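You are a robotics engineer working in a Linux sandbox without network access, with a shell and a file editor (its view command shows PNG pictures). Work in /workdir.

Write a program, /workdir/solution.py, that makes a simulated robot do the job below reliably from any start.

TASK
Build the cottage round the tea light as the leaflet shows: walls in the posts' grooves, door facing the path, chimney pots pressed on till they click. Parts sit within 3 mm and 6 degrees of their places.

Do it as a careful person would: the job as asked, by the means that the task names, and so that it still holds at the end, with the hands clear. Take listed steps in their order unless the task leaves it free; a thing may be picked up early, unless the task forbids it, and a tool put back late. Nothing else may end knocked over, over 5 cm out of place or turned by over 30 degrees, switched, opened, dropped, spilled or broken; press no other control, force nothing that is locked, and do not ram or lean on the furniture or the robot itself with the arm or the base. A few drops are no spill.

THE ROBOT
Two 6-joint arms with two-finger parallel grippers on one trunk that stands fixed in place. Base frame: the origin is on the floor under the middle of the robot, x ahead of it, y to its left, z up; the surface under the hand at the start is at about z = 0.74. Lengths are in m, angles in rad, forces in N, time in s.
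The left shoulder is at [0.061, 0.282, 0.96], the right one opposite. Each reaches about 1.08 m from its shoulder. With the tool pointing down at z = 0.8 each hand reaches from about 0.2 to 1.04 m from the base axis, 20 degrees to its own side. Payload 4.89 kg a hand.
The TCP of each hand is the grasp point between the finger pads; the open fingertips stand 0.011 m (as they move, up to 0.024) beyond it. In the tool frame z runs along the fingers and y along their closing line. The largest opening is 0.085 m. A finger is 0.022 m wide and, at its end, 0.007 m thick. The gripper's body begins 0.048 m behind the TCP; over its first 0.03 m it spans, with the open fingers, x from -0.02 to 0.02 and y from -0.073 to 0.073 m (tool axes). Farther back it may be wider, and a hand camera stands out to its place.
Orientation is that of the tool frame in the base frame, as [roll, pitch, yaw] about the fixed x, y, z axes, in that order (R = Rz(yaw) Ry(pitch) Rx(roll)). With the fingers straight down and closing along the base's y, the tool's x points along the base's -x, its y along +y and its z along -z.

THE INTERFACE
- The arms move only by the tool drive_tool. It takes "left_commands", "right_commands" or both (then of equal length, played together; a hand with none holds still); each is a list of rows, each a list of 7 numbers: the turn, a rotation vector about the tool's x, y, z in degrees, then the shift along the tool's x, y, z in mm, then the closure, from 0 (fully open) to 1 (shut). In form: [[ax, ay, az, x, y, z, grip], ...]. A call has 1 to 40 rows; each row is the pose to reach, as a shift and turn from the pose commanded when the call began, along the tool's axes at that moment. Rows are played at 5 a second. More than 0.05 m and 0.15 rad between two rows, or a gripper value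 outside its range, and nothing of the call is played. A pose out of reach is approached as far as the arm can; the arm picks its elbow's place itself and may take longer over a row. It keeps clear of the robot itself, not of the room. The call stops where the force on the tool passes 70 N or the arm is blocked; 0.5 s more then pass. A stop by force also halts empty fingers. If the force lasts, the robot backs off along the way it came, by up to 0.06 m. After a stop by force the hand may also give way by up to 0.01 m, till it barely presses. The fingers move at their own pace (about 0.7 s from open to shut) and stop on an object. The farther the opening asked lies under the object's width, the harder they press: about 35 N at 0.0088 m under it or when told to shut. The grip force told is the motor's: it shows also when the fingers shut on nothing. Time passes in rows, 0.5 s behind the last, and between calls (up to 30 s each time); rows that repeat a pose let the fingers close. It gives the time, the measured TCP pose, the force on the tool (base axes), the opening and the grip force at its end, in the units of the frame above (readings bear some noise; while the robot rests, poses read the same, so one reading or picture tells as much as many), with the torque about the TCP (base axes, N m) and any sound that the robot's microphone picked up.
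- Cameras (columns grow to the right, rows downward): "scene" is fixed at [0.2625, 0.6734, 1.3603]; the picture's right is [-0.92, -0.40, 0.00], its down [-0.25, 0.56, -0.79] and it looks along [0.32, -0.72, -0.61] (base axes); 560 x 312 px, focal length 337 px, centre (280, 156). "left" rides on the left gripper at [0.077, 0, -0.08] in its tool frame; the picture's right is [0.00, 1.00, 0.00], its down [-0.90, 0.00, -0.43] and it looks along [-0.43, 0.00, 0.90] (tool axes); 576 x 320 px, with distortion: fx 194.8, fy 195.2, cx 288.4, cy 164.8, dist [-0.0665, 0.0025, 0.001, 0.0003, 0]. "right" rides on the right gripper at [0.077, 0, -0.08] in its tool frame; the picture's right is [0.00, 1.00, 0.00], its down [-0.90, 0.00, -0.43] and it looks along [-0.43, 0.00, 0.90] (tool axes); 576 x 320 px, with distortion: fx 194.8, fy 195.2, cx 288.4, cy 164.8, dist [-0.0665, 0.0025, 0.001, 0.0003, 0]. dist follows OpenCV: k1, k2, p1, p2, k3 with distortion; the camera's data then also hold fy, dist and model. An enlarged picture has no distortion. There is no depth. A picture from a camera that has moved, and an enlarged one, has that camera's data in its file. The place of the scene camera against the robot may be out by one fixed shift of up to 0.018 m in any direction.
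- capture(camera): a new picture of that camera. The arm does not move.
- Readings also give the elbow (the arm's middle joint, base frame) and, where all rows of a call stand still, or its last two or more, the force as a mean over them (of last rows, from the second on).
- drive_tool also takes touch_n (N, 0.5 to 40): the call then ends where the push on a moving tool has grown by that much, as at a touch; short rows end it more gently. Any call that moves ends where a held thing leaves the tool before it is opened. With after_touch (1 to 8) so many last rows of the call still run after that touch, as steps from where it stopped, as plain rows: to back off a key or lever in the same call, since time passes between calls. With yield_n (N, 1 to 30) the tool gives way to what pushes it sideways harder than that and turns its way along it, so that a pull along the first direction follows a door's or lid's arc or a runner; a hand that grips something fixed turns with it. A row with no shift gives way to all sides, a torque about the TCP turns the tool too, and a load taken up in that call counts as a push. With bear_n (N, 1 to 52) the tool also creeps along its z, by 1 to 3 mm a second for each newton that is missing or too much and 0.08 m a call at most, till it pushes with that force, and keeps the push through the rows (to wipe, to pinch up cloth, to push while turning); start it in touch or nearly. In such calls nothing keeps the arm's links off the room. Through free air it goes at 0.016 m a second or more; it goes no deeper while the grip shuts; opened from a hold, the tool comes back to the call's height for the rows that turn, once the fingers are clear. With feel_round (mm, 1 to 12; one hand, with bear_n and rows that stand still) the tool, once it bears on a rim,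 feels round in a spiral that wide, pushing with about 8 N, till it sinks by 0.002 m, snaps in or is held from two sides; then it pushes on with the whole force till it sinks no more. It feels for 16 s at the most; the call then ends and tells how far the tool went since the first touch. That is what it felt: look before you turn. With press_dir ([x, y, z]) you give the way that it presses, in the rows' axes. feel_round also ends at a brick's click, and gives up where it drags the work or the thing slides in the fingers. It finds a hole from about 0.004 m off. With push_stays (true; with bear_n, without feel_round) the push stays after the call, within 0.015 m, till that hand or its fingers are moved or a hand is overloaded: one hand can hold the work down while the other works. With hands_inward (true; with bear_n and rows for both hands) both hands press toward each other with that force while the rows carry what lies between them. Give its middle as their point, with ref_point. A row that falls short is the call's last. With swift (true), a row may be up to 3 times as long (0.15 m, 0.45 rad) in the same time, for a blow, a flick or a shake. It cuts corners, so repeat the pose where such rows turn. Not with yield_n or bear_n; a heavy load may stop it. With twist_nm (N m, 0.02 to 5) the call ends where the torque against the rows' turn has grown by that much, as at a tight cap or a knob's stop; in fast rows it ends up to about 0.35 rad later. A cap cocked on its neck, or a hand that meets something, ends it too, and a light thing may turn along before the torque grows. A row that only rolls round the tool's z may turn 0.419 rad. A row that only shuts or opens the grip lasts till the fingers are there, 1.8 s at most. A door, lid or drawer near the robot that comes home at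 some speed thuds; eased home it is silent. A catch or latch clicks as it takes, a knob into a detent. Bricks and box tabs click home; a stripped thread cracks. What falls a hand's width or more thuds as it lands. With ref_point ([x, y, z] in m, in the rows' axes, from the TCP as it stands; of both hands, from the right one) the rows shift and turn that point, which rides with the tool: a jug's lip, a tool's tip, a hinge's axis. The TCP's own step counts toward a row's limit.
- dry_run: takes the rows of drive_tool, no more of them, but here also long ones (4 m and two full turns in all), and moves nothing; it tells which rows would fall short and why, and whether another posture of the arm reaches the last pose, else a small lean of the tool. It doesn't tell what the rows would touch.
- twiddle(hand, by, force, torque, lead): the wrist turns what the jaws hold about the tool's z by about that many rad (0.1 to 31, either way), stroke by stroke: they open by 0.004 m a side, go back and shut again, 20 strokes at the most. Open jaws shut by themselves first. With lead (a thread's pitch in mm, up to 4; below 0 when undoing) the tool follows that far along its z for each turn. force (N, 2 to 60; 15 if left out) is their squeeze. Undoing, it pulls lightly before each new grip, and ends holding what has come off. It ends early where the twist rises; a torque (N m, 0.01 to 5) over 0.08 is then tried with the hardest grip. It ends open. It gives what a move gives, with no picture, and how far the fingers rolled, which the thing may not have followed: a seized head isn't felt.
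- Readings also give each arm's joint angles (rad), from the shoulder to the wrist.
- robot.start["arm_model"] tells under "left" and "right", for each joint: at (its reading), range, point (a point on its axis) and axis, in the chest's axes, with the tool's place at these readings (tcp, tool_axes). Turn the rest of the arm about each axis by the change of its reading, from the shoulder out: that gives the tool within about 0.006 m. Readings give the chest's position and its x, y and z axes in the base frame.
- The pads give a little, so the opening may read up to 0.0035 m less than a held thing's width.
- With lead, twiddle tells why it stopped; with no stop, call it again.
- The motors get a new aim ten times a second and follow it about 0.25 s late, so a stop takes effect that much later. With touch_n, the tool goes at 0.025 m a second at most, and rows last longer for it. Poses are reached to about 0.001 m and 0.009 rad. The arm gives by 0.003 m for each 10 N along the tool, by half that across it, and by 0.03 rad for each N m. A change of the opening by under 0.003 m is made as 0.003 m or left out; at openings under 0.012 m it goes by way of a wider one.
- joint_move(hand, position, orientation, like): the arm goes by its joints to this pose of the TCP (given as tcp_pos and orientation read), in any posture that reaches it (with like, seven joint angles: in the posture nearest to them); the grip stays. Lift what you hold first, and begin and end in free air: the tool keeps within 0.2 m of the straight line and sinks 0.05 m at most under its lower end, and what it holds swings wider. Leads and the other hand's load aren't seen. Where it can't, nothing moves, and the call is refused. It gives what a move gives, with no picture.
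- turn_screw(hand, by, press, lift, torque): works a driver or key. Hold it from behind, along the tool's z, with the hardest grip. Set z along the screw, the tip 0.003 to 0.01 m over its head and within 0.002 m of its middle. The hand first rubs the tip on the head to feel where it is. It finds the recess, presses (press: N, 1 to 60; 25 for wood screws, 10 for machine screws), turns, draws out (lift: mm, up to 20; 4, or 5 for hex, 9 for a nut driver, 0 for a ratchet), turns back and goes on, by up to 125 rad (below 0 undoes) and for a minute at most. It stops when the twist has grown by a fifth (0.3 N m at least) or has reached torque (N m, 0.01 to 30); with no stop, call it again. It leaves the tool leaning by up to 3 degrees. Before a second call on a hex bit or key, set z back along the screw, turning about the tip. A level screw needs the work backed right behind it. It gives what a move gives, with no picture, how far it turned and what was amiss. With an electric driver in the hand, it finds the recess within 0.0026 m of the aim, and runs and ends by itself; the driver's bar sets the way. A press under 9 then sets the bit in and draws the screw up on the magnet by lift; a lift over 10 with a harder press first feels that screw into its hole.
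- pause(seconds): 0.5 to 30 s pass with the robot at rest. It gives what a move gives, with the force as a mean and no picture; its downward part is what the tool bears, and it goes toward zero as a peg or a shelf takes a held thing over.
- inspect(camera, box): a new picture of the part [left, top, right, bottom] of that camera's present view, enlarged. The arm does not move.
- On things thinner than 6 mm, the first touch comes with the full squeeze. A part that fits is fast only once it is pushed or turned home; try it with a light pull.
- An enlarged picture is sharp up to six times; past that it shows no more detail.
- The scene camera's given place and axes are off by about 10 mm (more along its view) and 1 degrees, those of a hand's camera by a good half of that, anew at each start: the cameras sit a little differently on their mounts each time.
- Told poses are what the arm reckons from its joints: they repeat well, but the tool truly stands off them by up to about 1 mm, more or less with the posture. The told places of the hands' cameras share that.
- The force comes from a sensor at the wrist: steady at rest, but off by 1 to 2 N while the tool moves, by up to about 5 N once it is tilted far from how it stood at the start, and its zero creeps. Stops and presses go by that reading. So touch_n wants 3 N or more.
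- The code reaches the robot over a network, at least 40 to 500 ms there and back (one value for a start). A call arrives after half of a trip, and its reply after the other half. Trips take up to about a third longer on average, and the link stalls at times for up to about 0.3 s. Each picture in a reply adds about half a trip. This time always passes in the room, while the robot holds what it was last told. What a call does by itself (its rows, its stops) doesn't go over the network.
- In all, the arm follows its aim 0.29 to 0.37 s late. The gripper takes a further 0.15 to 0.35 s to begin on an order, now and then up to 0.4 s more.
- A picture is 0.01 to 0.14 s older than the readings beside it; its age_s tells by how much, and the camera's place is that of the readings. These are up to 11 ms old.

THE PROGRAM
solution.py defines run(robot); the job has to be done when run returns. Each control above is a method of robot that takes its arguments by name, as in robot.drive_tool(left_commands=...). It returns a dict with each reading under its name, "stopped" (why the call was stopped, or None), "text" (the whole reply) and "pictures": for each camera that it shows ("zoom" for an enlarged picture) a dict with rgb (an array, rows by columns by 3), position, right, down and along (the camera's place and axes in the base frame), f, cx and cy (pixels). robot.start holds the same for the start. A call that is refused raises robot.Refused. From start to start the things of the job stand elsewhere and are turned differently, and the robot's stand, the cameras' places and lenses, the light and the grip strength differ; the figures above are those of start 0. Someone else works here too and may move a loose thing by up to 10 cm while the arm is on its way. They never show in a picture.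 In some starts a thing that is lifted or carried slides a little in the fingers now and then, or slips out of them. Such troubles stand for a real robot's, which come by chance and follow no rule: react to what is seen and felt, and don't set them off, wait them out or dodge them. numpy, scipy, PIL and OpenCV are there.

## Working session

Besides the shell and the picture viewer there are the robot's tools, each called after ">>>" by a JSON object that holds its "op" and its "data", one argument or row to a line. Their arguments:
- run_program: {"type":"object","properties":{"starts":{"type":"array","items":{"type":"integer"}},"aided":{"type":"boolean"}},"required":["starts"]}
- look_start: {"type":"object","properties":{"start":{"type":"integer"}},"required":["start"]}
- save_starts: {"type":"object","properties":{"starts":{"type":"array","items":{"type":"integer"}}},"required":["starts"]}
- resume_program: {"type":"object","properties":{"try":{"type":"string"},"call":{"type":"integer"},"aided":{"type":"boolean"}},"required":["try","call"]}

Start 0 reads:
t: 0.0
left_tcp_pos: [0.6632, 0.2918, 1.0501]
left_orientation: [-3.142, 0.0, 3.142]
left_wrist_force: [0.0, 0.0, 0.0]
left_wrist_torque: [0.0, 0.0, 0.0]
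left_finger_gap: 0.0852
left_finger_force: 0.1
left_joint angles: [-0.01, 0.281, 0.0, 1.487, 1.766, 1.571, -0.009]
left_elbow: [0.178, 0.4138, 1.368]
right_tcp_pos: [0.5367, -0.1622, 1.0978]
right_orientation: [3.14, 0.001, -3.141]
right_wrist_force: [0.0, 0.0, 0.0]
right_wrist_torque: [0.0, 0.0, 0.0]
right_finger_gap: 0.0852
right_finger_force: 0.0
right_joint angles: [0.246, 0.082, 0.0, 1.6, 1.686, 1.571, 0.246]
right_elbow: [0.092, -0.4051, 1.3839]
chest position: [0.0001, -0.0, 0.96]
chest axes: [[1.0, 0.0, 0.0], [0.0, 1.0, 0.0], [0.0, 0.0, 1.0]]
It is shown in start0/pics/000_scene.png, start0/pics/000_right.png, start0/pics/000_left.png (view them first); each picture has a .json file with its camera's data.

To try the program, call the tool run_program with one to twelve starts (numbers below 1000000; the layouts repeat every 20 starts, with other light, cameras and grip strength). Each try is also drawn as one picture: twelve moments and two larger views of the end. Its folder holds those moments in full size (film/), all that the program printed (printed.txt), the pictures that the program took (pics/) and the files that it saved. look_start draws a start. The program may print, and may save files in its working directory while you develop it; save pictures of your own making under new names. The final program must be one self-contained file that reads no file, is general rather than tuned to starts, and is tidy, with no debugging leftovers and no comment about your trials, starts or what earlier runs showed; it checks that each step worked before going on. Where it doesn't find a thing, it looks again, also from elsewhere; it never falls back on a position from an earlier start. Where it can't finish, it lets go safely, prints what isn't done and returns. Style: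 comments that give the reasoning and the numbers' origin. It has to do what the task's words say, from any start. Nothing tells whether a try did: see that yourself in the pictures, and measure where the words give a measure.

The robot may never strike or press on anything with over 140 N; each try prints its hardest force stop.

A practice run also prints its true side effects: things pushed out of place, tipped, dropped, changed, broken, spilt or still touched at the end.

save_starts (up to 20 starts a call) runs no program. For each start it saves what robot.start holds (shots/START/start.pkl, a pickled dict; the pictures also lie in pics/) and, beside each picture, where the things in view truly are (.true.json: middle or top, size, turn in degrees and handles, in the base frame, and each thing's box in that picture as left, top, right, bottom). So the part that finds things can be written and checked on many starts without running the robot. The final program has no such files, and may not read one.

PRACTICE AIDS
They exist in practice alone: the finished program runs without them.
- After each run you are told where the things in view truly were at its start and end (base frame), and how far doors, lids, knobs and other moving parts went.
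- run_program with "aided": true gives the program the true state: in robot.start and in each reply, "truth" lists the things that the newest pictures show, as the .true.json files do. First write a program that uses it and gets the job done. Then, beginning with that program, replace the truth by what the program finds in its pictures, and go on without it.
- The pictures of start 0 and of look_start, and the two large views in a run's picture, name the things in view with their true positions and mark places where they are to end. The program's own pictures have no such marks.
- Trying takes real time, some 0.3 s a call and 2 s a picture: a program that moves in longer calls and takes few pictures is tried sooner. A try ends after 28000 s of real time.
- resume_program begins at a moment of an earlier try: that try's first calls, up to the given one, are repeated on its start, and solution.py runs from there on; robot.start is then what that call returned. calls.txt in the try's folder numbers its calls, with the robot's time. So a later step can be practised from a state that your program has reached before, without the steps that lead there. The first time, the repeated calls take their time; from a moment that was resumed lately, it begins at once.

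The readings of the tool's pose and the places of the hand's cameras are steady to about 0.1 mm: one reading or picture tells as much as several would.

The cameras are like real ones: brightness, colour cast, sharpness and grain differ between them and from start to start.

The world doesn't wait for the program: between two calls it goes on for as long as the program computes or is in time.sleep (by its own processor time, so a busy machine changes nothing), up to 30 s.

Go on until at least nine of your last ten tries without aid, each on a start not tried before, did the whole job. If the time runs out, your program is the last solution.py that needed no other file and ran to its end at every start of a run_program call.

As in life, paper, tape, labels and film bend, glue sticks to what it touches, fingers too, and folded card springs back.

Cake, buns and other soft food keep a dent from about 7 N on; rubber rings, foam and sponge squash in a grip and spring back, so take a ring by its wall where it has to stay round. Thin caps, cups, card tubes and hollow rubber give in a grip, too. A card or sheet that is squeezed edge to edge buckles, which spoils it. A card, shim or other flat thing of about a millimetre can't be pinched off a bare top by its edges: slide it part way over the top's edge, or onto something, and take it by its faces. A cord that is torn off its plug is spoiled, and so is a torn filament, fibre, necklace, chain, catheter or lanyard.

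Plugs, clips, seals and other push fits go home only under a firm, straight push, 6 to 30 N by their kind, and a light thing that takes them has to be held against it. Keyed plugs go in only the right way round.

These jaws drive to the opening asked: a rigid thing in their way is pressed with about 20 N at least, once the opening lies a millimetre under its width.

```bash
cd /workdir; ls -laR . | head -50; cat start0/pics/*.json; nproc; free -g; python3 -c "import numpy, scipy, cv2, PIL; print(numpy.__version__, scipy.__version__, cv2.__version__, PIL.__version__)"; python3 --version
```

```text
.:
total 16
drwxr-xr-x  4 agent agent 4096 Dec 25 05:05 .
drwxr-xr-x 22 root  root  4096 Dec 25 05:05 ..
drwxr-xr-x  2 agent agent 4096 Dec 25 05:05 pics
drwxr-xr-x  3 agent agent 4096 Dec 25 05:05 start0

./pics:
total 8
drwxr-xr-x 2 agent agent 4096 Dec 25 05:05 .
drwxr-xr-x 4 agent agent 4096 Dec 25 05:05 ..

./start0:
total 12
drwxr-xr-x 3 agent agent 4096 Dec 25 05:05 .
drwxr-xr-x 4 agent agent 4096 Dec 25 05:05 ..
drwxr-xr-x 2 agent agent 4096 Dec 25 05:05 pics

./start0/pics:
total 860
drwxr-xr-x 2 agent agent   4096 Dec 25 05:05 .
drwxr-xr-x 3 agent agent   4096 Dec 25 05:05 ..
-rw-r--r-- 1 agent agent    270 Jan  1  1970 000_left.json
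-rw-r--r-- 1 agent agent 290361 Jan  1  1970 000_left.png
-rw-r--r-- 1 agent agent    272 Jan  1  1970 000_right.json
-rw-r--r-- 1 agent agent 264465 Jan  1  1970 000_right.png
-rw-r--r-- 1 agent agent    198 Jan  1  1970 000_scene.json
-rw-r--r-- 1 agent agent 300961 Jan  1  1970 000_scene.png
{"position": [0.5868, 0.2921, 1.13], "right": [-0.0006, 1.0, -0.0006], "down": [0.902, 0.0007, 0.4317], "along": [0.4317, -0.0003, -0.902], "f": 194.8, "cx": 288.4, "cy": 164.8, "fy": 195.2, "dist": [-0.0665, 0.0025, 0.001, 0.0003, 0], "model": "radial", "age_s": 0.037}{"position": [0.461, -0.1623, 1.1767], "right": [-0.0006, 1.0, 0.0007], "down": [0.9009, 0.0002, 0.4341], "along": [0.4341, 0.0008, -0.9009], "f": 194.8, "cx": 288.4, "cy": 164.8, "fy": 195.2, "dist": [-0.0665, 0.0025, 0.001, 0.0003, 0], "model": "radial", "age_s": 0.028}{"position": [0.2625, 0.6734, 1.3603], "right": [-0.915, -0.4035, 0.0], "down": [-0.2472, 0.5606, -0.7904], "along": [0.3189, -0.7232, -0.6127], "f": 336.8, "cx": 280.0, "cy": 156.0, "age_s": 0.094}2
               total        used        free      shared  buff/cache   available
Mem:               3           0           3           0           0           3
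Swap:              0           0           0
2.3.5 1.16.1 4.12.0 12.3.0
Python 3.13.15
```

View /workdir/start0/pics/000_scene.png

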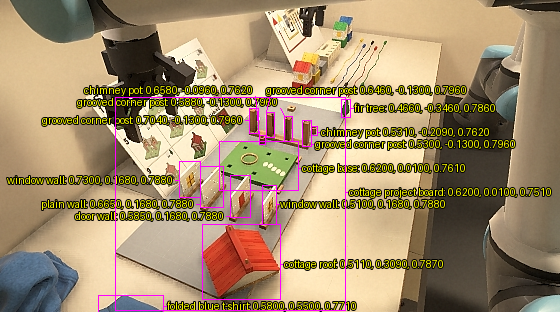

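View /workdir/start0/pics/000_right.png

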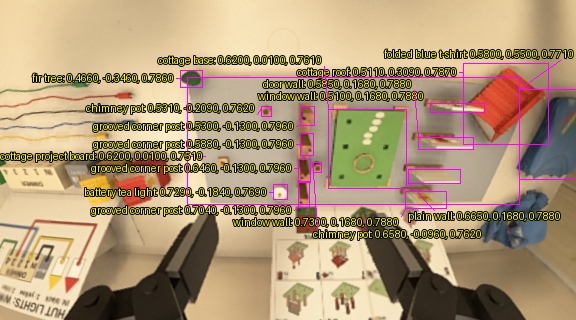

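View /workdir/start0/pics/000_left.png

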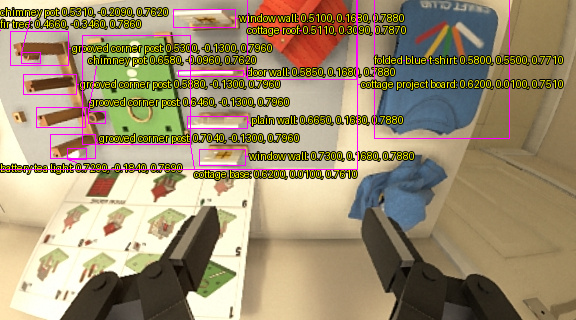

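>>> {"op": "save_starts", "data": {
  "starts": [0,1,2,3,4,5,6,7,8,9,10,11,12,13,14,15,16,17,18,19]
}}

```text
shots/0: start.pkl, pics/000_scene.true.json, pics/000_right.true.json, pics/000_left.true.json
shots/1: start.pkl, pics/000_scene.true.json, pics/000_right.true.json, pics/000_left.true.json
shots/2: start.pkl, pics/000_scene.true.json, pics/000_right.true.json, pics/000_left.true.json
shots/3: start.pkl, pics/000_scene.true.json, pics/000_right.true.json, pics/000_left.true.json
shots/4: start.pkl, pics/000_scene.true.json, pics/000_right.true.json, pics/000_left.true.json
shots/5: start.pkl, pics/000_scene.true.json, pics/000_right.true.json, pics/000_left.true.json
shots/6: start.pkl, pics/000_scene.true.json, pics/000_right.true.json, pics/000_left.true.json
shots/7: start.pkl, pics/000_scene.true.json, pics/000_right.true.json, pics/000_left.true.json
shots/8: start.pkl, pics/000_scene.true.json, pics/000_right.true.json, pics/000_left.true.json
shots/9: start.pkl, pics/000_scene.true.json, pics/000_right.true.json, pics/000_left.true.json
shots/10: start.pkl, pics/000_scene.true.json, pics/000_right.true.json, pics/000_left.true.json
shots/11: start.pkl, pics/000_scene.true.json, pics/000_right.true.json, pics/000_left.true.json
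shots/12: start.pkl, pics/000_scene.true.json, pics/000_right.true.json, pics/000_left.true.json
shots/13: start.pkl, pics/000_scene.true.json, pics/000_right.true.json, pics/000_left.true.json
shots/14: start.pkl, pics/000_scene.true.json, pics/000_right.true.json, pics/000_left.true.json
shots/15: start.pkl, pics/000_scene.true.json, pics/000_right.true.json, pics/000_left.true.json
shots/16: start.pkl, pics/000_scene.true.json, pics/000_right.true.json, pics/000_left.true.json
shots/17: start.pkl, pics/000_scene.true.json, pics/000_right.true.json, pics/000_left.true.json
shots/18: start.pkl, pics/000_scene.true.json, pics/000_right.true.json, pics/000_left.true.json
shots/19: start.pkl, pics/000_scene.true.json, pics/000_right.true.json, pics/000_left.true.json
```

```bash
cd /workdir; ls -R shots/0; cat shots/0/pics/000_right.true.json; echo; python3 -c "
import pickle
s=pickle.load(open('shots/0/start.pkl','rb'))
for k,v in s.items():
    if k=='pictures':
        for c,p in v.items(): print(c,{a:(b.shape if hasattr(b,'shape') else b) for a,b in p.items()})
    else: print(k,v)
"
```

```text
shots/0:
pics
start.pkl

shots/0/pics:
000_left.json
000_left.png
000_left.true.json
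000_right.json
000_right.png
000_right.true.json
000_scene.json
000_scene.png
000_scene.true.json
{"time_s": 0.0, "things": [{"name": "battery tea light", "centre": [0.729, -0.184, 0.769], "size": [0.037, 0.037, 0.037], "yaw": -36.0, "tilt": 0, "foot_top_z": [0.751, 0.788], "box": [273, 184, 287, 199]}, {"name": "grooved corner post", "centre": [0.53, -0.13, 0.796], "size": [0.018, 0.018, 0.086], "yaw": -90.0, "tilt": 0, "foot_top_z": [0.753, 0.839], "box": [300, 106, 314, 125]}, {"name": "grooved corner post", "centre": [0.588, -0.13, 0.796], "size": [0.018, 0.018, 0.086], "yaw": 0.0, "tilt": 0, "foot_top_z": [0.753, 0.839], "box": [300, 133, 313, 155]}, {"name": "grooved corner post", "centre": [0.646, -0.13, 0.796], "size": [0.018, 0.018, 0.086], "yaw": -180.0, "tilt": 0, "foot_top_z": [0.753, 0.839], "box": [298, 159, 310, 182]}, {"name": "grooved corner post", "centre": [0.704, -0.13, 0.796], "size": [0.018, 0.018, 0.086], "yaw": -90.0, "tilt": 0, "foot_top_z": [0.753, 0.839], "box": [298, 181, 309, 207]}, {"name": "plain wall", "centre": [0.665, 0.168, 0.788], "size": [0.082, 0.004, 0.074], "yaw": -90.0, "tilt": 0, "foot_top_z": [0.751, 0.825], "box": [408, 169, 460, 183]}, {"name": "window wall", "centre": [0.51, 0.168, 0.788], "size": [0.066, 0.004, 0.074], "yaw": -90.0, "tilt": 0, "foot_top_z": [0.751, 0.825], "box": [430, 103, 484, 112]}, {"name": "window wall", "centre": [0.73, 0.168, 0.788], "size": [0.066, 0.004, 0.074], "yaw": -90.0, "tilt": 0, "foot_top_z": [0.751, 0.825], "box": [405, 191, 446, 208]}, {"name": "door wall", "centre": [0.585, 0.168, 0.788], "size": [0.082, 0.004, 0.074], "yaw": -90.0, "tilt": 0, "foot_top_z": [0.751, 0.825], "box": [418, 137, 473, 149]}, {"name": "cottage roof", "centre": [0.511, 0.309, 0.787], "size": [0.13, 0.114, 0.073],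 "yaw": 50.0, "tilt": 0, "foot_top_z": [0.751, 0.824], "box": [463, 63, 548, 144]}, {"name": "fir tree", "centre": [0.466, -0.346, 0.786], "size": [0.028, 0.028, 0.07], "yaw": 101.0, "tilt": 0, "foot_top_z": [0.751, 0.821], "box": [180, 70, 202, 87]}, {"name": "chimney pot", "centre": [0.531, -0.209, 0.762], "size": [0.018, 0.018, 0.022], "yaw": 57.0, "tilt": 0, "foot_top_z": [0.751, 0.773], "box": [261, 106, 271, 116]}, {"name": "chimney pot", "centre": [0.658, -0.096, 0.762], "size": [0.018, 0.018, 0.022], "yaw": 163.0, "tilt": 0, "foot_top_z": [0.751, 0.773], "box": [313, 162, 321, 172]}, {"name": "folded blue t-shirt", "centre": [0.58, 0.55, 0.771], "size": [0.189, 0.229, 0.021], "yaw": -89.0, "tilt": 0, "foot_top_z": [0.761, 0.782], "box": [519, 89, 602, 179]}, {"name": "cottage base", "centre": [0.62, 0.01, 0.761], "size": [0.144, 0.184, 0.021], "yaw": -90.0, "tilt": 0, "foot_top_z": [0.751, 0.772], "box": [328, 109, 406, 188]}, {"name": "cottage project board", "centre": [0.62, 0.01, 0.751], "size": [0.76, 0.31, 0.023], "yaw": -90.0, "tilt": 0, "foot_top_z": [0.74, 0.763], "box": [187, 77, 519, 204]}]}
stopped None
text t: 0.0
left_tcp_pos: [0.6632, 0.2918, 1.0501]
left_orientation: [-3.142, 0.0, 3.142]
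left_wrist_force: [0.0, 0.0, 0.0]
left_wrist_torque: [0.0, 0.0, 0.0]
left_finger_gap: 0.0852
left_finger_force: 0.1
left_joint angles: [-0.01, 0.281, 0.0, 1.487, 1.766, 1.571, -0.009]
left_elbow: [0.178, 0.4138, 1.368]
right_tcp_pos: [0.5367, -0.1622, 1.0978]
right_orientation: [3.14, 0.001, -3.141]
right_wrist_force: [0.0, 0.0, 0.0]
right_wrist_torque: [0.0, 0.0, 0.0]
right_finger_gap: 0.0852
right_finger_force: 0.0
right_joint angles: [0.246, 0.082, 0.0, 1.6, 1.686, 1.571, 0.246]
right_elbow: [0.092, -0.4051, 1.3839]
chest position: [0.0001, -0.0, 0.96]
chest axes: [[1.0, 0.0, 0.0], [0.0, 1.0, 0.0], [0.0, 0.0, 1.0]]
t 0.0
left_tcp_pos [0.6632, 0.2918, 1.0501]
left_orientation [-3.142, 0.0, 3.142]
left_wrist_force [0.0, 0.0, 0.0]
left_wrist_torque [0.0, 0.0, 0.0]
left_finger_gap 0.0852
left_finger_force 0.1
left_joint angles [-0.01, 0.281, 0.0, 1.487, 1.766, 1.571, -0.009]
left_elbow [0.178, 0.4138, 1.368]
right_tcp_pos [0.5367, -0.1622, 1.0978]
right_orientation [3.14, 0.001, -3.141]
right_wrist_force [0.0, 0.0, 0.0]
right_wrist_torque [0.0, 0.0, 0.0]
right_finger_gap 0.0852
right_finger_force 0.0
right_joint angles [0.246, 0.082, 0.0, 1.6, 1.686, 1.571, 0.246]
right_elbow [0.092, -0.4051, 1.3839]
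chest position [0.0001, -0.0, 0.96]
chest axes [[1.0, 0.0, 0.0], [0.0, 1.0, 0.0], [0.0, 0.0, 1.0]]
scene {'position': (3,), 'right': (3,), 'down': (3,), 'along': (3,), 'f': 336.8, 'cx': 280.0, 'cy': 156.0, 'age_s': 0.094, 'rgb': (312, 560, 3)}
right {'position': (3,), 'right': (3,), 'down': (3,), 'along': (3,), 'f': 194.8, 'cx': 288.4, 'cy': 164.8, 'fy': 195.2, 'dist': (5,), 'model': 'radial', 'age_s': 0.028, 'rgb': (320, 576, 3)}
left {'position': (3,), 'right': (3,), 'down': (3,), 'along': (3,), 'f': 194.8, 'cx': 288.4, 'cy': 164.8, 'fy': 195.2, 'dist': (5,), 'model': 'radial', 'age_s': 0.037, 'rgb': (320, 576, 3)}
arm_model {'left': {'at': [-0.00977, 0.28013, 0.0, 1.48685, 1.76697, 1.5708, -0.0096], 'range': [[-2.96706, 2.96706], [-1.65806, 1.95477], [0.0, 0.0], [0.03491, 2.86234], [-1.15192, 4.76475], [-2.96706, 2.96706], [-3.05433, 3.05433]], 'point': [[0.06, 0.42, 0.0], [0.0613, 0.282, 0.0], [0.0613, 0.282, 0.0], [0.1776, 0.4141, 0.4084], [0.562, 0.4179, 0.332], [0.5633, 0.2909, 0.332], [0.6633, 0.2919, 0.232]], 'axis': [[0.0, 0.0, -1.0], [-0.0098, 1.0, 0.0], [0.0, 0.0, 0.0], [-0.0098, 1.0, 0.0], [0.0098, -1.0, 0.0], [1.0, 0.0098, -0.0001], [0.0001, 0.0001, 1.0]], 'slides': [False, False, False, False, False, False, False], 'tcp': [0.6633, 0.2919, 0.09], 'tool_axes': [[-1.0, -0.0002, 0.0001], [-0.0002, 1.0, -0.0001], [-0.0001, -0.0001, -1.0]]}, 'right': {'at': [0.24574, 0.08221, 0.0, 1.60064, 1.68564, 1.57045, 0.24557], 'range': [[-2.96706, 2.96706], [-1.65806, 1.95477], [0.0, 0.0], [0.03491, 2.86234], [-1.15192, 4.76475], [-2.96706, 2.96706], [-3.05433, 3.05433]], 'point': [[0.06, -0.42, 0.0], [0.0264, -0.2861, 0.0], [0.0264, -0.2861, 0.0], [0.0921, -0.4047, 0.4236], [0.47, -0.3099, 0.3797], [0.4391, -0.1868, 0.3797], [0.5363, -0.1623, 0.28]], 'axis': [[0.0, 0.0,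 1.0], [-0.2433, 0.9699, 0.0], [0.0, 0.0, 0.0], [-0.2433, 0.9699, 0.0], [0.2433, -0.9699, 0.0], [-0.9699, -0.2433, -0.0027], [0.0026, 0.001, -1.0]], 'slides': [False, False, False, False, False, False, False], 'tcp': [0.5367, -0.1622, 0.138], 'tool_axes': [[-1.0, -0.0003, -0.0026], [-0.0003, 1.0, 0.001], [0.0026, 0.001, -1.0]]}}
```

```bash
cd /workdir; python3 -c "
import json,pickle
for s in range(20):
    th={}
    seen=[]
    for c in ['scene','right','left']:
        for t in json.load(open(f'shots/{s}/pics/000_{c}.true.json'))['things']:
            k=(t['name'],tuple(t['centre']))
            th[k]=t
    st=pickle.load(open(f'shots/{s}/start.pkl','rb'))
    print('==',s,st['left_tcp_pos'],st['right_tcp_pos'],st['chest position'], st['scene']['position'])
    if s<4:
      for k,t in sorted(th.items()):
        print('  ',t['name'],t['centre'],t['size'],t['yaw'],t['foot_top_z'])
    else:
      print('  ', '; '.join(f\"{t['name'][:12]} {t['centre'][0]:.3f},{t['centre'][1]:.3f},{t['yaw']:.0f}\" for k,t in sorted(th.items())))
"
python3 -c "
from PIL import Image
for c in ['scene','right','left']:
    W=Image.new('RGB',(576*3,320*4))
    for s in range(12):
        W.paste(Image.open(f'/workdir/shots/{s}/pics/000_{c}.png'),((s%3)*576,(s//3)*320))
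    W.save(f'/tmp/m_{c}.png')
"
```

```text
Traceback (most recent call last):
  File "<string>", line 11, in <module>
    print('==',s,st['left_tcp_pos'],st['right_tcp_pos'],st['chest position'], st['scene']['position'])
                                                                              ~~^^^^^^^^^
KeyError: 'scene'
```

View /tmp/m_scene.png

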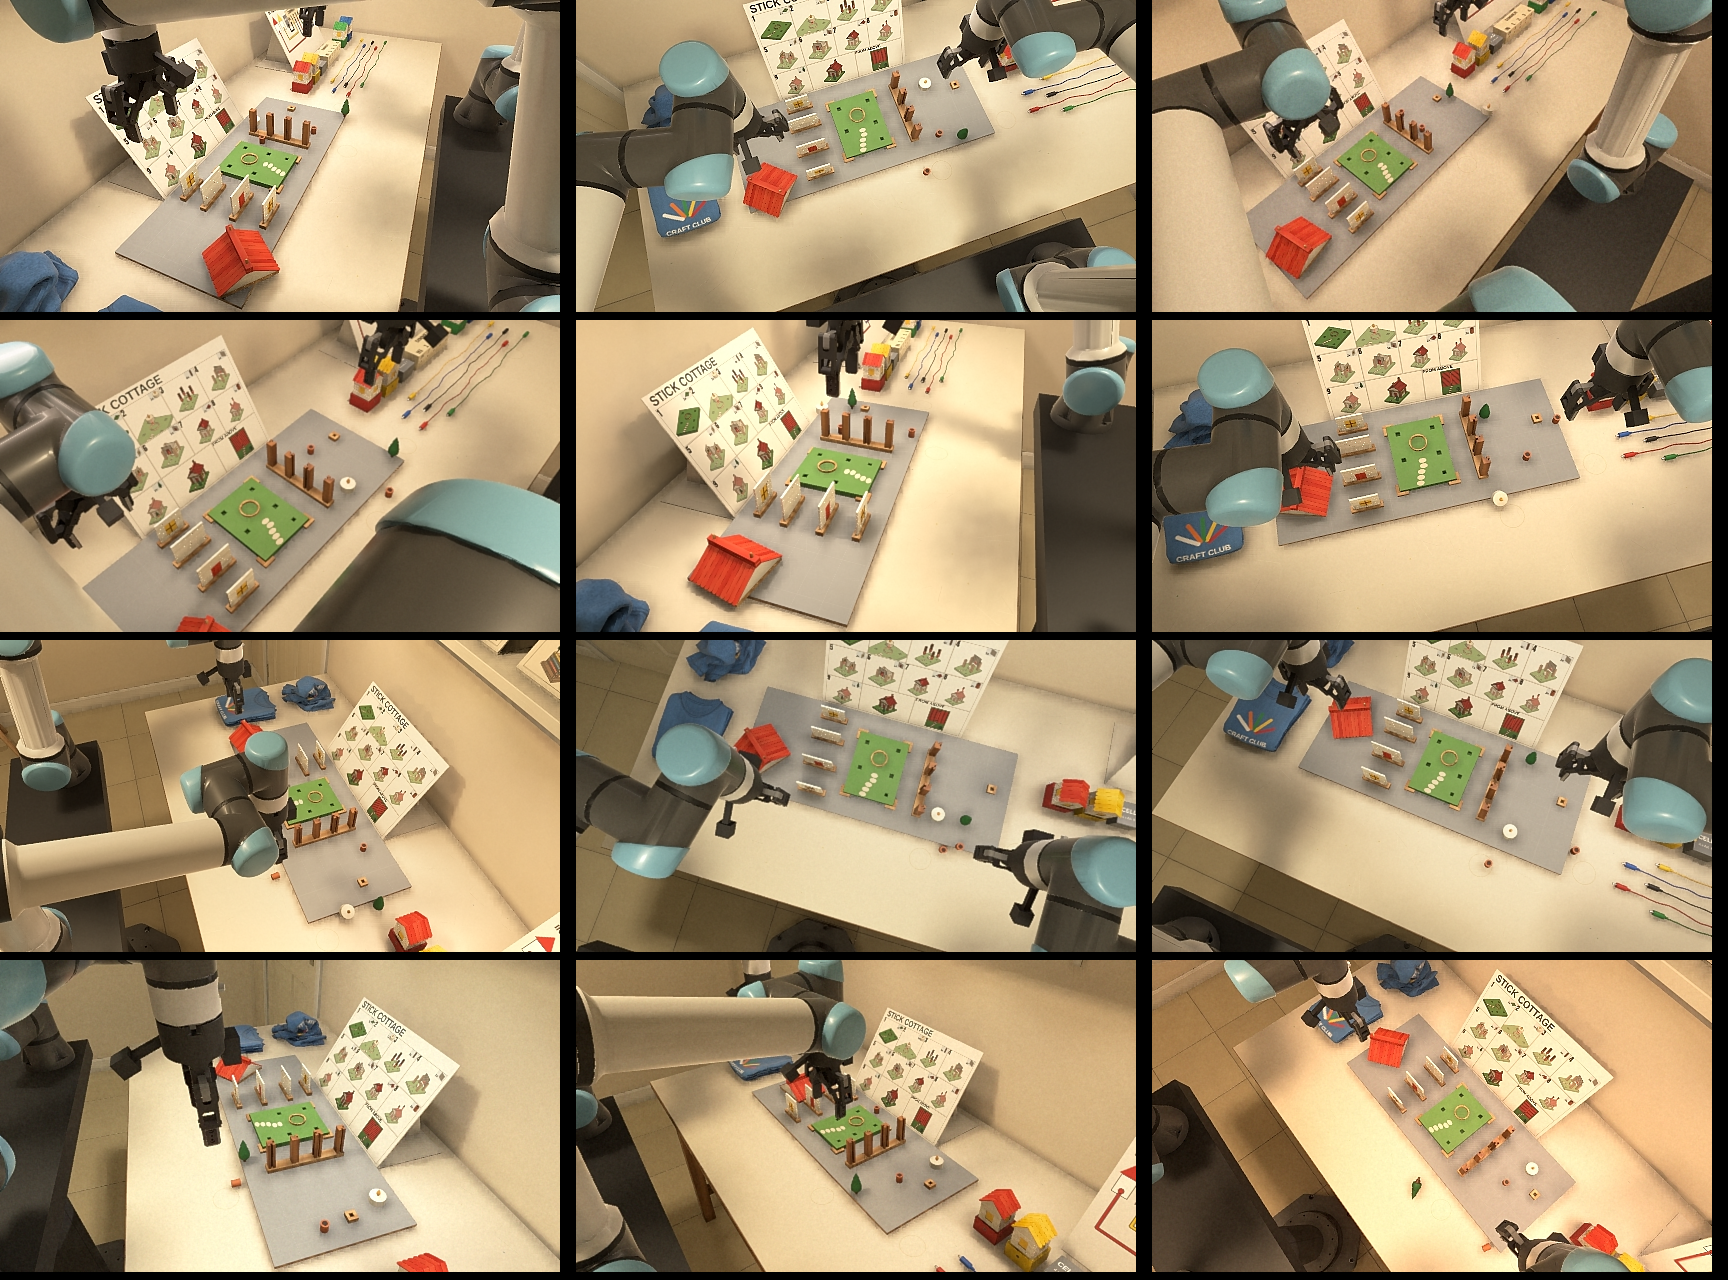

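```bash
cd /workdir; python3 -c "
import json,pickle
st=pickle.load(open(f'shots/0/start.pkl','rb')); print(st.keys())
for s in range(20):
    th={}
    seen=[]
    for c in ['scene','right','left']:
        for t in json.load(open(f'shots/{s}/pics/000_{c}.true.json'))['things']:
            k=(t['name'],tuple(t['centre']))
            th[k]=t
    st=pickle.load(open(f'shots/{s}/start.pkl','rb'))
    print('==',s,st['left_tcp_pos'],st['right_tcp_pos'],st['chest position'], st['pictures']['scene']['position'].round(2))
    print('  ', '; '.join(f\"{t['name'].replace('grooved corner ','').replace('cottage ','').replace('battery ','').replace('chimney ','')[:9]} {t['centre'][0]:.3f},{t['centre'][1]:.3f},{t['centre'][2]:.3f},{t['yaw']:.0f}\"+(f\",TILT{t['tilt']}\" if t['tilt'] else '') for k,t in sorted(th.items()) if 'shirt' not in t['name']))
"
```

```text
dict_keys(['stopped', 'text', 't', 'left_tcp_pos', 'left_orientation', 'left_wrist_force', 'left_wrist_torque', 'left_finger_gap', 'left_finger_force', 'left_joint angles', 'left_elbow', 'right_tcp_pos', 'right_orientation', 'right_wrist_force', 'right_wrist_torque', 'right_finger_gap', 'right_finger_force', 'right_joint angles', 'right_elbow', 'chest position', 'chest axes', 'pictures', 'arm_model'])
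== 0 [0.6632, 0.2918, 1.0501] [0.5367, -0.1622, 1.0978] [0.0001, -0.0, 0.96] [0.26 0.67 1.36]
   tea light 0.729,-0.184,0.769,-36; pot 0.531,-0.209,0.762,57; pot 0.658,-0.096,0.762,163; base 0.620,0.010,0.761,-90; project b 0.620,0.010,0.751,-90; roof 0.511,0.309,0.787,50; door wall 0.585,0.168,0.788,-90; fir tree 0.466,-0.346,0.786,101; post 0.530,-0.130,0.796,-90; post 0.588,-0.130,0.796,0; post 0.646,-0.130,0.796,-180; post 0.704,-0.130,0.796,-90; plain wal 0.665,0.168,0.788,-90; window wa 0.510,0.168,0.788,-90; window wa 0.730,0.168,0.788,-90
== 1 [0.5359, 0.1641, 1.0464] [0.5733, -0.3268, 1.02] [0.0001, -0.0001, 0.9601] [0.25 0.03 1.69]
   tea light 0.681,-0.325,0.769,-40; pot 0.418,-0.227,0.751,42; pot 0.513,-0.303,0.762,-157; base 0.620,-0.090,0.761,-90; project b 0.620,-0.090,0.751,-90; roof 0.511,0.216,0.787,-41; door wall 0.585,0.068,0.788,-90; fir tree 0.485,-0.362,0.786,168; post 0.530,-0.230,0.796,-90; post 0.588,-0.230,0.796,0; post 0.646,-0.230,0.796,-180; post 0.704,-0.230,0.796,-90; plain wal 0.665,0.068,0.788,-90; window wa 0.510,0.068,0.788,-90; window wa 0.730,0.068,0.788,-90
== 2 [0.546, 0.1247, 1.0971] [0.6166, -0.3965, 1.0437] [0.0, 0.0001, 0.96] [0.11 0.3  1.63]
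   tea light 0.485,-0.434,0.764,20,TILT27; blue plug 0.556,-0.579,0.747,-1,TILT90; pot 0.597,-0.228,0.762,81; pot 0.693,-0.233,0.762,-152; base 0.620,-0.040,0.761,-90; roof 0.579,0.270,0.787,-81; door wall 0.585,0.118,0.788,-90; fir tree 0.624,-0.402,0.786,89; post 0.530,-0.180,0.796,-90; post 0.588,-0.180,0.796,0; post 0.646,-0.180,0.796,-180; post 0.704,-0.180,0.796,-90; plain wal 0.665,0.118,0.788,-90; red plug 0.496,-0.569,0.747,-1,TILT90; window wa 0.510,0.118,0.788,-90; window wa 0.730,0.118,0.788,-90
== 3 [0.6583, 0.298, 1.0178] [0.5068, -0.2393, 1.0817] [-0.0, 0.0, 0.96] [0.18 0.39 1.58]
   tea light 0.521,-0.199,0.769,17; pot 0.437,-0.253,0.751,-174; pot 0.663,-0.232,0.762,-171; base 0.620,0.010,0.761,-90; roof 0.484,0.302,0.787,21; door wall 0.585,0.168,0.788,-90; fir tree 0.496,-0.358,0.786,-60; post 0.530,-0.130,0.796,-90; post 0.588,-0.130,0.796,0; post 0.646,-0.130,0.796,-180; post 0.704,-0.130,0.796,-90; plain wal 0.665,0.168,0.788,-90; window wa 0.510,0.168,0.788,-90; window wa 0.730,0.168,0.788,-90
== 4 [0.5497, 0.1093, 1.0761] [0.681, -0.4164, 1.0299] [-0.0001, 0.0003, 0.9601] [0.34 0.69 1.37]
   tea light 0.769,-0.316,0.769,109; blue plug 0.556,-0.579,0.747,-1,TILT90; pot 0.487,-0.266,0.762,11; pot 0.676,-0.223,0.762,65; base 0.620,-0.040,0.761,-90; project b 0.620,-0.040,0.751,-90; roof 0.694,0.296,0.787,78; door wall 0.585,0.118,0.788,-90; fir tree 0.690,-0.362,0.786,30; post 0.530,-0.180,0.796,-90; post 0.588,-0.180,0.796,0; post 0.646,-0.180,0.796,-180; post 0.704,-0.180,0.796,-90; plain wal 0.665,0.118,0.788,-90; window wa 0.510,0.118,0.788,-90; window wa 0.730,0.118,0.788,-90
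== 5 [0.5889, 0.2437, 1.0497] [0.5894, -0.2959, 1.0654] [0.0001, 0.0, 0.9602] [0.27 0.08 1.73]
   tea light 0.552,-0.152,0.765,-3,TILT30; blue plug 0.656,-0.529,0.747,-1,TILT90; pot 0.648,-0.252,0.762,33; pot 0.733,-0.363,0.762,-163; base 0.720,0.010,0.761,-90; roof 0.679,0.314,0.787,-107; door wall 0.685,0.168,0.788,-90; fir tree 0.788,-0.179,0.786,-82; post 0.630,-0.130,0.796,-90; post 0.688,-0.130,0.796,0; post 0.746,-0.130,0.796,-180; post 0.804,-0.130,0.796,-90; plain wal 0.765,0.168,0.788,-90; red plug 0.596,-0.519,0.747,-1,TILT90; window wa 0.610,0.168,0.788,-90; window wa 0.830,0.168,0.788,-90
== 6 [0.6128, 0.2827, 1.033] [0.5488, -0.2295, 1.0172] [-0.0002, 0.0, 0.96] [ 0.37 -0.76  1.8 ]
   tea light 0.721,-0.333,0.765,-40,TILT30; pot 0.582,-0.158,0.749,95,TILT90; pot 0.853,-0.165,0.762,59; base 0.770,0.060,0.761,-90; project b 0.770,0.060,0.751,-90; roof 0.687,0.404,0.787,-169; door wall 0.735,0.218,0.788,-90; fir tree 0.805,-0.343,0.775,-146; post 0.680,-0.080,0.796,-90; post 0.738,-0.080,0.796,0; post 0.796,-0.080,0.796,-180; post 0.854,-0.080,0.796,-90; plain wal 0.815,0.218,0.788,-90; red plug 0.646,-0.469,0.747,-1,TILT90; window wa 0.660,0.218,0.788,-90; window wa 0.880,0.218,0.788,-90
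== 7 [0.6336, 0.1719, 1.0243] [0.6359, -0.3281, 1.0428] [-0.0002, 0.0001, 0.9601] [ 0.57 -0.05  1.72]
   tea light 0.739,-0.236,0.769,-76; pot 0.650,-0.275,0.751,-8; pot 0.670,-0.314,0.762,140; base 0.820,-0.040,0.761,-90; project b 0.820,-0.040,0.751,-90; roof 0.778,0.289,0.787,140; door wall 0.785,0.118,0.788,-90; fir tree 0.742,-0.310,0.786,-50; post 0.730,-0.180,0.796,-90; post 0.788,-0.180,0.796,0; post 0.846,-0.180,0.796,-180; post 0.904,-0.180,0.796,-90; plain wal 0.865,0.118,0.788,-90; red plug 0.696,-0.568,0.747,-1,TILT90; window wa 0.710,0.118,0.788,-90; window wa 0.930,0.118,0.788,-90
== 8 [0.6651, 0.3377, 1.0091] [0.6581, -0.2308, 1.0779] [0.0001, -0.0001, 0.96] [ 0.31 -0.07  1.71]
   tea light 0.616,-0.162,0.769,135; pot 0.519,-0.140,0.751,-99; pot 0.638,-0.335,0.751,-97; base 0.720,0.060,0.761,-90; roof 0.762,0.367,0.787,28; door wall 0.685,0.218,0.788,-90; fir tree 0.828,-0.148,0.786,40; post 0.630,-0.080,0.796,-90; post 0.688,-0.080,0.796,0; post 0.746,-0.080,0.796,-180; post 0.804,-0.080,0.796,-90; plain wal 0.765,0.218,0.788,-90; window wa 0.610,0.218,0.788,-90; window wa 0.830,0.218,0.788,-90
== 9 [0.5457, 0.1287, 1.0897] [0.4903, -0.4058, 1.0794] [-0.0, -0.0, 0.96] [ 0.46 -0.78  1.38]
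   tea light 0.824,-0.391,0.769,-70; blue plug 0.656,-0.628,0.747,-1,TILT90; pot 0.540,-0.244,0.749,-91,TILT90; pot 0.685,-0.424,0.762,-145; base 0.720,-0.090,0.761,-90; roof 0.651,0.238,0.787,36; door wall 0.685,0.068,0.788,-90; fir tree 0.575,-0.184,0.786,138; post 0.630,-0.230,0.796,-90; post 0.688,-0.230,0.796,0; post 0.746,-0.230,0.796,-180; post 0.804,-0.230,0.796,-90; plain wal 0.765,0.068,0.788,-90; red plug 0.596,-0.619,0.747,-1,TILT90; window wa 0.610,0.068,0.788,-90; window wa 0.830,0.068,0.788,-90
== 10 [0.6023, 0.2817, 1.0355] [0.5169, -0.2169, 1.0441] [0.0, 0.0, 0.96] [ 0.14 -0.87  1.54]
   tea light 0.819,-0.266,0.769,118; pot 0.697,-0.255,0.762,178; pot 0.841,0.031,0.762,-82; base 0.720,0.010,0.761,-90; roof 0.713,0.290,0.787,93; door wall 0.685,0.168,0.788,-90; fir tree 0.579,-0.227,0.786,-42; post 0.630,-0.130,0.796,-90; post 0.688,-0.130,0.796,0; post 0.746,-0.130,0.796,-180; post 0.804,-0.130,0.796,-90; plain wal 0.765,0.168,0.788,-90; window wa 0.610,0.168,0.788,-90; window wa 0.830,0.168,0.788,-90
== 11 [0.6603, 0.2112, 1.0229] [0.612, -0.4294, 1.0753] [-0.0003, 0.0, 0.96] [ 0.52 -0.28  1.73]
   tea light 0.844,-0.355,0.769,-98; pot 0.593,-0.434,0.749,-106,TILT90; pot 0.757,-0.336,0.762,45; roof 0.759,0.243,0.787,-144; door wall 0.735,0.068,0.788,-90; fir tree 0.540,-0.179,0.751,171,TILT107; post 0.680,-0.230,0.796,-90; post 0.738,-0.230,0.796,0; post 0.796,-0.230,0.796,-180; post 0.854,-0.230,0.796,-90; plain wal 0.815,0.068,0.788,-90; red plug 0.646,-0.619,0.747,-1,TILT90; window wa 0.660,0.068,0.788,-90; window wa 0.880,0.068,0.788,-90
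== 12 [0.5237, 0.1996, 1.0935] [0.5752, -0.2765, 1.0797] [0.0002, 0.0001, 0.96] [0.25 0.65 1.41]
   tea light 0.792,-0.269,0.769,113; blue plug 0.606,-0.529,0.747,-1,TILT90; pot 0.619,-0.235,0.762,48; pot 0.699,-0.391,0.749,-15,TILT90; base 0.670,0.010,0.761,-90; roof 0.722,0.316,0.787,92; door wall 0.635,0.168,0.788,-90; fir tree 0.541,-0.189,0.786,99; post 0.580,-0.130,0.796,-90; post 0.638,-0.130,0.796,0; post 0.696,-0.130,0.796,-180; post 0.754,-0.130,0.796,-90; plain wal 0.715,0.168,0.788,-90; red plug 0.546,-0.519,0.747,-1,TILT90; window wa 0.560,0.168,0.788,-90; window wa 0.780,0.168,0.788,-90
== 13 [0.6141, 0.2731, 1.0353] [0.5997, -0.1926, 1.0423] [-0.0001, -0.0, 0.9601] [ 0.46 -0.01  1.71]
   tea light 0.544,-0.039,0.758,116; pot 0.530,-0.153,0.749,62,TILT90; pot 0.595,-0.062,0.762,-42; base 0.720,0.060,0.761,-90; project b 0.720,0.060,0.751,-90; roof 0.732,0.370,0.787,137; door wall 0.685,0.218,0.788,-90; fir tree 0.623,-0.181,0.786,7; post 0.630,-0.080,0.796,-90; post 0.688,-0.080,0.796,0; post 0.746,-0.080,0.796,-180; post 0.804,-0.080,0.796,-90; plain wal 0.765,0.218,0.788,-90; red plug 0.596,-0.469,0.747,-1,TILT90; window wa 0.610,0.218,0.788,-90; window wa 0.830,0.218,0.788,-90
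== 14 [0.55, 0.1063, 1.0438] [0.5428, -0.5018, 1.0064] [-0.0001, -0.0001, 0.9601] [0.38 0.61 1.4 ]
   tea light 0.546,-0.483,0.765,169,TILT31; black plu 0.576,-0.694,0.747,-1,TILT90; blue plug 0.606,-0.629,0.747,-1,TILT90; pot 0.470,-0.377,0.751,-131; pot 0.602,-0.500,0.751,72; roof 0.593,0.238,0.787,8; door wall 0.635,0.068,0.788,-90; fir tree 0.649,-0.332,0.786,-104; post 0.580,-0.230,0.796,-90; post 0.638,-0.230,0.796,0; post 0.696,-0.230,0.796,-180; post 0.754,-0.230,0.796,-90; plain wal 0.715,0.068,0.788,-90; red plug 0.546,-0.619,0.747,-1,TILT90; window wa 0.560,0.068,0.788,-90; window wa 0.780,0.068,0.788,-90
== 15 [0.6307, 0.211, 1.0986] [0.6271, -0.3927, 1.0116] [0.0, 0.0, 0.9602] [ 0.25 -0.    1.75]
   tea light 0.500,-0.371,0.764,-73,TILT27; black plu 0.576,-0.644,0.747,-1,TILT90; blue plug 0.606,-0.579,0.747,-1,TILT90; pot 0.653,-0.277,0.762,99; pot 0.764,-0.301,0.762,-19; roof 0.646,0.257,0.787,142; door wall 0.635,0.118,0.788,-90; fir tree 0.795,-0.347,0.786,2; post 0.580,-0.180,0.796,-90; post 0.638,-0.180,0.796,0; post 0.696,-0.180,0.796,-180; post 0.754,-0.180,0.796,-90; plain wal 0.715,0.118,0.788,-90; red plug 0.546,-0.569,0.747,-1,TILT90; window wa 0.560,0.118,0.788,-90; window wa 0.780,0.118,0.788,-90
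== 16 [0.5452, 0.1301, 1.0749] [0.5549, -0.3988, 1.0172] [-0.0001, 0.0001, 0.96] [ 0.1  -0.6   1.34]
   tea light 0.827,-0.346,0.769,82; black plu 0.626,-0.644,0.747,-1,TILT90; blue plug 0.656,-0.578,0.747,-1,TILT90; pot 0.556,-0.120,0.751,114; pot 0.604,-0.449,0.751,-76; roof 0.617,0.283,0.787,117; door wall 0.685,0.118,0.788,-90; fir tree 0.637,-0.296,0.786,-125; post 0.630,-0.180,0.796,-90; post 0.688,-0.180,0.796,0; post 0.746,-0.180,0.796,-180; post 0.804,-0.180,0.796,-90; plain wal 0.765,0.118,0.788,-90; red plug 0.596,-0.569,0.747,-1,TILT90; window wa 0.610,0.118,0.788,-90; window wa 0.830,0.118,0.788,-90
== 17 [0.5378, 0.2627, 1.0159] [0.565, -0.2252, 0.9935] [0.0001, 0.0001, 0.9602] [0.26 0.02 1.77]
   tea light 0.606,-0.333,0.765,-121,TILT31; pot 0.557,-0.340,0.751,-120; pot 0.608,-0.198,0.762,-43; base 0.620,0.060,0.761,-90; project b 0.620,0.060,0.751,-90; roof 0.505,0.361,0.787,-29; door wall 0.585,0.218,0.788,-90; fir tree 0.480,-0.386,0.751,-8,TILT107; post 0.530,-0.080,0.796,-90; post 0.588,-0.080,0.796,0; post 0.646,-0.080,0.796,-180; post 0.704,-0.080,0.796,-90; plain wal 0.665,0.218,0.788,-90; red plug 0.496,-0.469,0.747,-1,TILT90; window wa 0.510,0.218,0.788,-90; window wa 0.730,0.218,0.788,-90
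== 18 [0.66, 0.3526, 1.0387] [0.5446, -0.1326, 1.0154] [0.0001, 0.0, 0.9599] [0.14 0.68 1.35]
   tea light 0.639,-0.293,0.769,-156; pot 0.470,-0.048,0.751,-9; pot 0.789,0.075,0.762,-21; base 0.670,0.060,0.761,-90; project b 0.670,0.060,0.751,-90; roof 0.720,0.389,0.787,-45; door wall 0.635,0.218,0.788,-90; fir tree 0.641,-0.190,0.786,-91; post 0.580,-0.080,0.796,-90; post 0.638,-0.080,0.796,0; post 0.696,-0.080,0.796,-180; post 0.754,-0.080,0.796,-90; plain wal 0.715,0.218,0.788,-90; window wa 0.560,0.218,0.788,-90; window wa 0.780,0.218,0.788,-90
== 19 [0.5918, 0.154, 1.0183] [0.5082, -0.3326, 1.0673] [-0.0001, -0.0, 0.9599] [-0.08 -1.07  1.25]
   tea light 0.676,-0.279,0.769,64; pot 0.494,-0.442,0.762,-71; pot 0.772,-0.372,0.762,-19; base 0.620,-0.090,0.761,-90; project b 0.620,-0.090,0.751,-90; roof 0.535,0.224,0.787,160; door wall 0.585,0.068,0.788,-90; fir tree 0.496,-0.311,0.786,-77; post 0.530,-0.230,0.796,-90; post 0.588,-0.230,0.796,0; post 0.646,-0.230,0.796,-180; post 0.704,-0.230,0.796,-90; plain wal 0.665,0.068,0.788,-90; window wa 0.510,0.068,0.788,-90; window wa 0.730,0.068,0.788,-90
```

```bash
cd /workdir; cat > lib0.py <<'EOF'
import numpy as np, pickle
from scipy.spatial.transform import Rotation as Rot
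from PIL import Image
def rpy(o): return Rot.from_euler('xyz',o).as_matrix()
DOWN=np.diag([-1.,1,-1])
def Rz(a): return Rot.from_euler('z',a,degrees=True).as_matrix()
def Ry(a): return Rot.from_euler('y',a,degrees=True).as_matrix()
def Rx(a): return Rot.from_euler('x',a,degrees=True).as_matrix()
class Arm:
    def __init__(s,robot,name):
        s.robot=robot; s.name=name; s.last=robot.start
        s.p=np.array(robot.start[name+'_tcp_pos']); s.R=rpy(robot.start[name+'_orientation']); s.g=0
    def go(s,p=None,R=None,g=None,step=0.04,rstep=0.13,hold=0,**kw):
        p=s.p if p is None else np.array(p,float); R=s.R if R is None else R; g=s.g if g is None else g
        d=s.R.T@(p-s.p); rv=Rot.from_matrix(s.R.T@R).as_rotvec()
        n=max(1,int(np.ceil(max(np.linalg.norm(d)/step,np.linalg.norm(rv)/rstep))))
        rows=[list(np.degrees(rv)*k/n)+list(1000*d*k/n)+[g] for k in range(1,n+1)]
        rows+= [rows[-1]]*hold
        rows=[[float(x) for x in r] for r in rows]
        r=s.robot.drive_tool(**{s.name+'_commands':rows},**kw)
        s.last=r; s.g=g
        if r['stopped']:
            s.p=np.array(r[s.name+'_tcp_pos']); s.R=rpy(r[s.name+'_orientation'])
        else: s.p,s.R=p,R
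        return r
EOF
cat > prog.py <<'EOF'
def run(robot):
    L=Arm(robot,'left'); R=Arm(robot,'right')
    r=L.go([0.6,0.35,1.1])
    print(r['text']); print(r.keys(), r['pictures'].keys())
    r=R.go([0.72,0.01,1.06],Ry(-20)@DOWN)
    print(r['text'])
    r=robot.capture(camera='right'); print(r['text']); print(r.keys())
    for b in ([140,60,440,300],[140,60,290,180],[290,60,440,180],[140,180,290,300],[290,180,440,300]):
        r=robot.inspect(camera='right',box=b); print(r['text']); print({k:(v if k!='rgb' else v.shape) for k,v in r['pictures']['zoom'].items()})
EOF
cat lib0.py prog.py > solution.py
```

```text
(no output)
```

>>> {"op": "run_program", "data": {
  "starts": [0]
}}

```text
start 0: the program ran to its end; ended at 5 s after 8 calls; force stops 0; side effects: none; picture: runs/002_start0/film.png
truly, at the start (base frame, m): battery tea light middle [0.729, -0.184, 0.769], turned -36.0 degrees; grooved corner post middle [0.53, -0.13, 0.796], turned -90.0 degrees; grooved corner post middle [0.588, -0.13, 0.796], turned 0.0 degrees; grooved corner post middle [0.646, -0.13, 0.796], turned -180.0 degrees; grooved corner post middle [0.704, -0.13, 0.796], turned -90.0 degrees; plain wall middle [0.665, 0.168, 0.788], turned -90.0 degrees; window wall middle [0.51, 0.168, 0.788], turned -90.0 degrees; window wall middle [0.73, 0.168, 0.788], turned -90.0 degrees; door wall middle [0.585, 0.168, 0.788], turned -90.0 degrees; cottage roof middle [0.511, 0.309, 0.787], turned 50.0 degrees; fir tree middle [0.466, -0.346, 0.786], turned 101.0 degrees; chimney pot middle [0.531, -0.209, 0.762], turned 57.0 degrees; chimney pot middle [0.658, -0.096, 0.762], turned 163.0 degrees; folded blue t-shirt middle [0.58, 0.55, 0.771], turned -89.0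 degrees; cottage base middle [0.62, 0.01, 0.761], turned -90.0 degrees; cottage project board middle [0.62, 0.01, 0.751], turned -90.0 degrees
truly, at the end (base frame, m): battery tea light middle [0.729, -0.184, 0.769], turned -36.0 degrees; grooved corner post middle [0.53, -0.13, 0.796], turned -90.0 degrees; grooved corner post middle [0.588, -0.13, 0.796], turned 0.0 degrees; grooved corner post middle [0.646, -0.13, 0.796], turned -180.0 degrees; grooved corner post middle [0.704, -0.13, 0.796], turned -90.0 degrees; plain wall middle [0.665, 0.168, 0.788], turned -90.0 degrees; window wall middle [0.51, 0.168, 0.788], turned -90.0 degrees; window wall middle [0.73, 0.168, 0.788], turned -90.0 degrees; door wall middle [0.585, 0.168, 0.788], turned -90.0 degrees; cottage roof middle [0.511, 0.309, 0.787], turned 50.0 degrees; fir tree middle [0.466, -0.346, 0.786], turned 101.0 degrees; chimney pot middle [0.531, -0.209, 0.762], turned 57.0 degrees; chimney pot middle [0.658, -0.096, 0.762], turned 163.0 degrees; cottage leaflet middle [0.871, 0.01, 0.873], turned -90.0 degrees; cottage base middle [0.62, 0.01, 0.761], turned -90.0 degrees; cottage project board middle [0.62, 0.01, 0.751], turned -90.0 degrees
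, 'right_joint angles', 'right_elbow', "left joints allow a turn about the tool's z of", 'chest position', 'chest axes', 'pictures']) dict_keys([])
t: 3.6
left_tcp_pos: [0.5998, 0.35, 1.0998]
left_orientation: [-3.142, 0.0, 3.142]
left_wrist_force: [0.0, -0.5, 0.2]
left_wrist_torque: [0.07, -0.01, 0.01]
left_finger_gap: 0.0852
left_finger_force: 0.0
left_joint angles: [-0.12, 0.089, 0.0, 1.588, 1.677, 1.571, -0.119]
left_elbow: [0.0981, 0.4181, 1.3827]
right_tcp_pos: [0.72, 0.0101, 1.0603]
right_orientation: [-3.136, 0.347, -3.136]
right_wrist_force: [0.0, 0.0, -0.6]
right_wrist_torque: [-0.05, -0.06, 0.02]
right_finger_gap: 0.0852
right_finger_force: 0.1
right_joint angles: [0.454, 0.562, 0.0, 1.169, 2.044, 1.724, 0.426]
right_elbow: [0.2601, -0.3141, 1.32]
right joints allow a turn about the tool's z of: [2.618, -3.491]
chest position: [0.0001, -0.0, 0.96]
chest axes: [[1.0, 0.0001, 0.0], [-0.0001, 1.0, 0.0001], [0.0, -0.0001, 1.0]]
taken
dict_keys(['stopped', 'text', 'taken', 'pictures'])
1.24 times; it has an f, cx and cy of its own
{'position': array([0.6222, 0.0102, 1.1079]), 'right': array([-0.0017,  1.    , -0.0039]), 'down': array([0.7003, 0.004 , 0.7139]), 'along': array([ 0.7139, -0.0015, -0.7003]), 'f': 241.2, 'cx': 285.7, 'cy': 138.9, 'age_s': 0.039, 'rgb': (320, 576, 3)}
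2.50 times; it has an f, cx and cy of its own
{'position': array([0.6222, 0.0103, 1.1079]), 'right': array([-0.0017,  1.    , -0.0035]), 'down': array([0.6999, 0.0038, 0.7142]), 'along': array([ 0.7142, -0.0012, -0.6999]), 'f': 487.9, 'cx': 484.7, 'cy': 280.5, 'age_s': 0.043, 'rgb': (320, 576, 3)}
2.50 times; it has an f, cx and cy of its own
{'position': array([0.6221, 0.0101, 1.108 ]), 'right': array([-0.0017,  1.    , -0.0033]), 'down': array([0.6997, 0.0036, 0.7144]), 'along': array([ 0.7144, -0.0011, -0.6997]), 'f': 487.4, 'cx': 83.0, 'cy': 280.6, 'age_s': 0.026, 'rgb': (320, 576, 3)}
2.44 times; it has an f, cx and cy of its own
{'position': array([0.6222, 0.0101, 1.108 ]), 'right': array([-0.0017,  1.    , -0.0033]), 'down': array([0.6997, 0.0036, 0.7145]), 'along': array([ 0.7145, -0.001 , -0.6997]), 'f': 476.1, 'cx': 482.8, 'cy': -37.1, 'age_s': 0.044, 'rgb': (320, 576, 3)}
2.44 times; it has an f, cx and cy of its own
{'position': array([0.6222, 0.0101, 1.108 ]), 'right': array([-0.0017,  1.    , -0.0033]), 'down': array([0.6997, 0.0035, 0.7145]), 'along': array([ 0.7145, -0.0011, -0.6997]), 'f': 475.5, 'cx': 85.2, 'cy': -37.1, 'age_s': 0.038, 'rgb': (320, 576, 3)}
```

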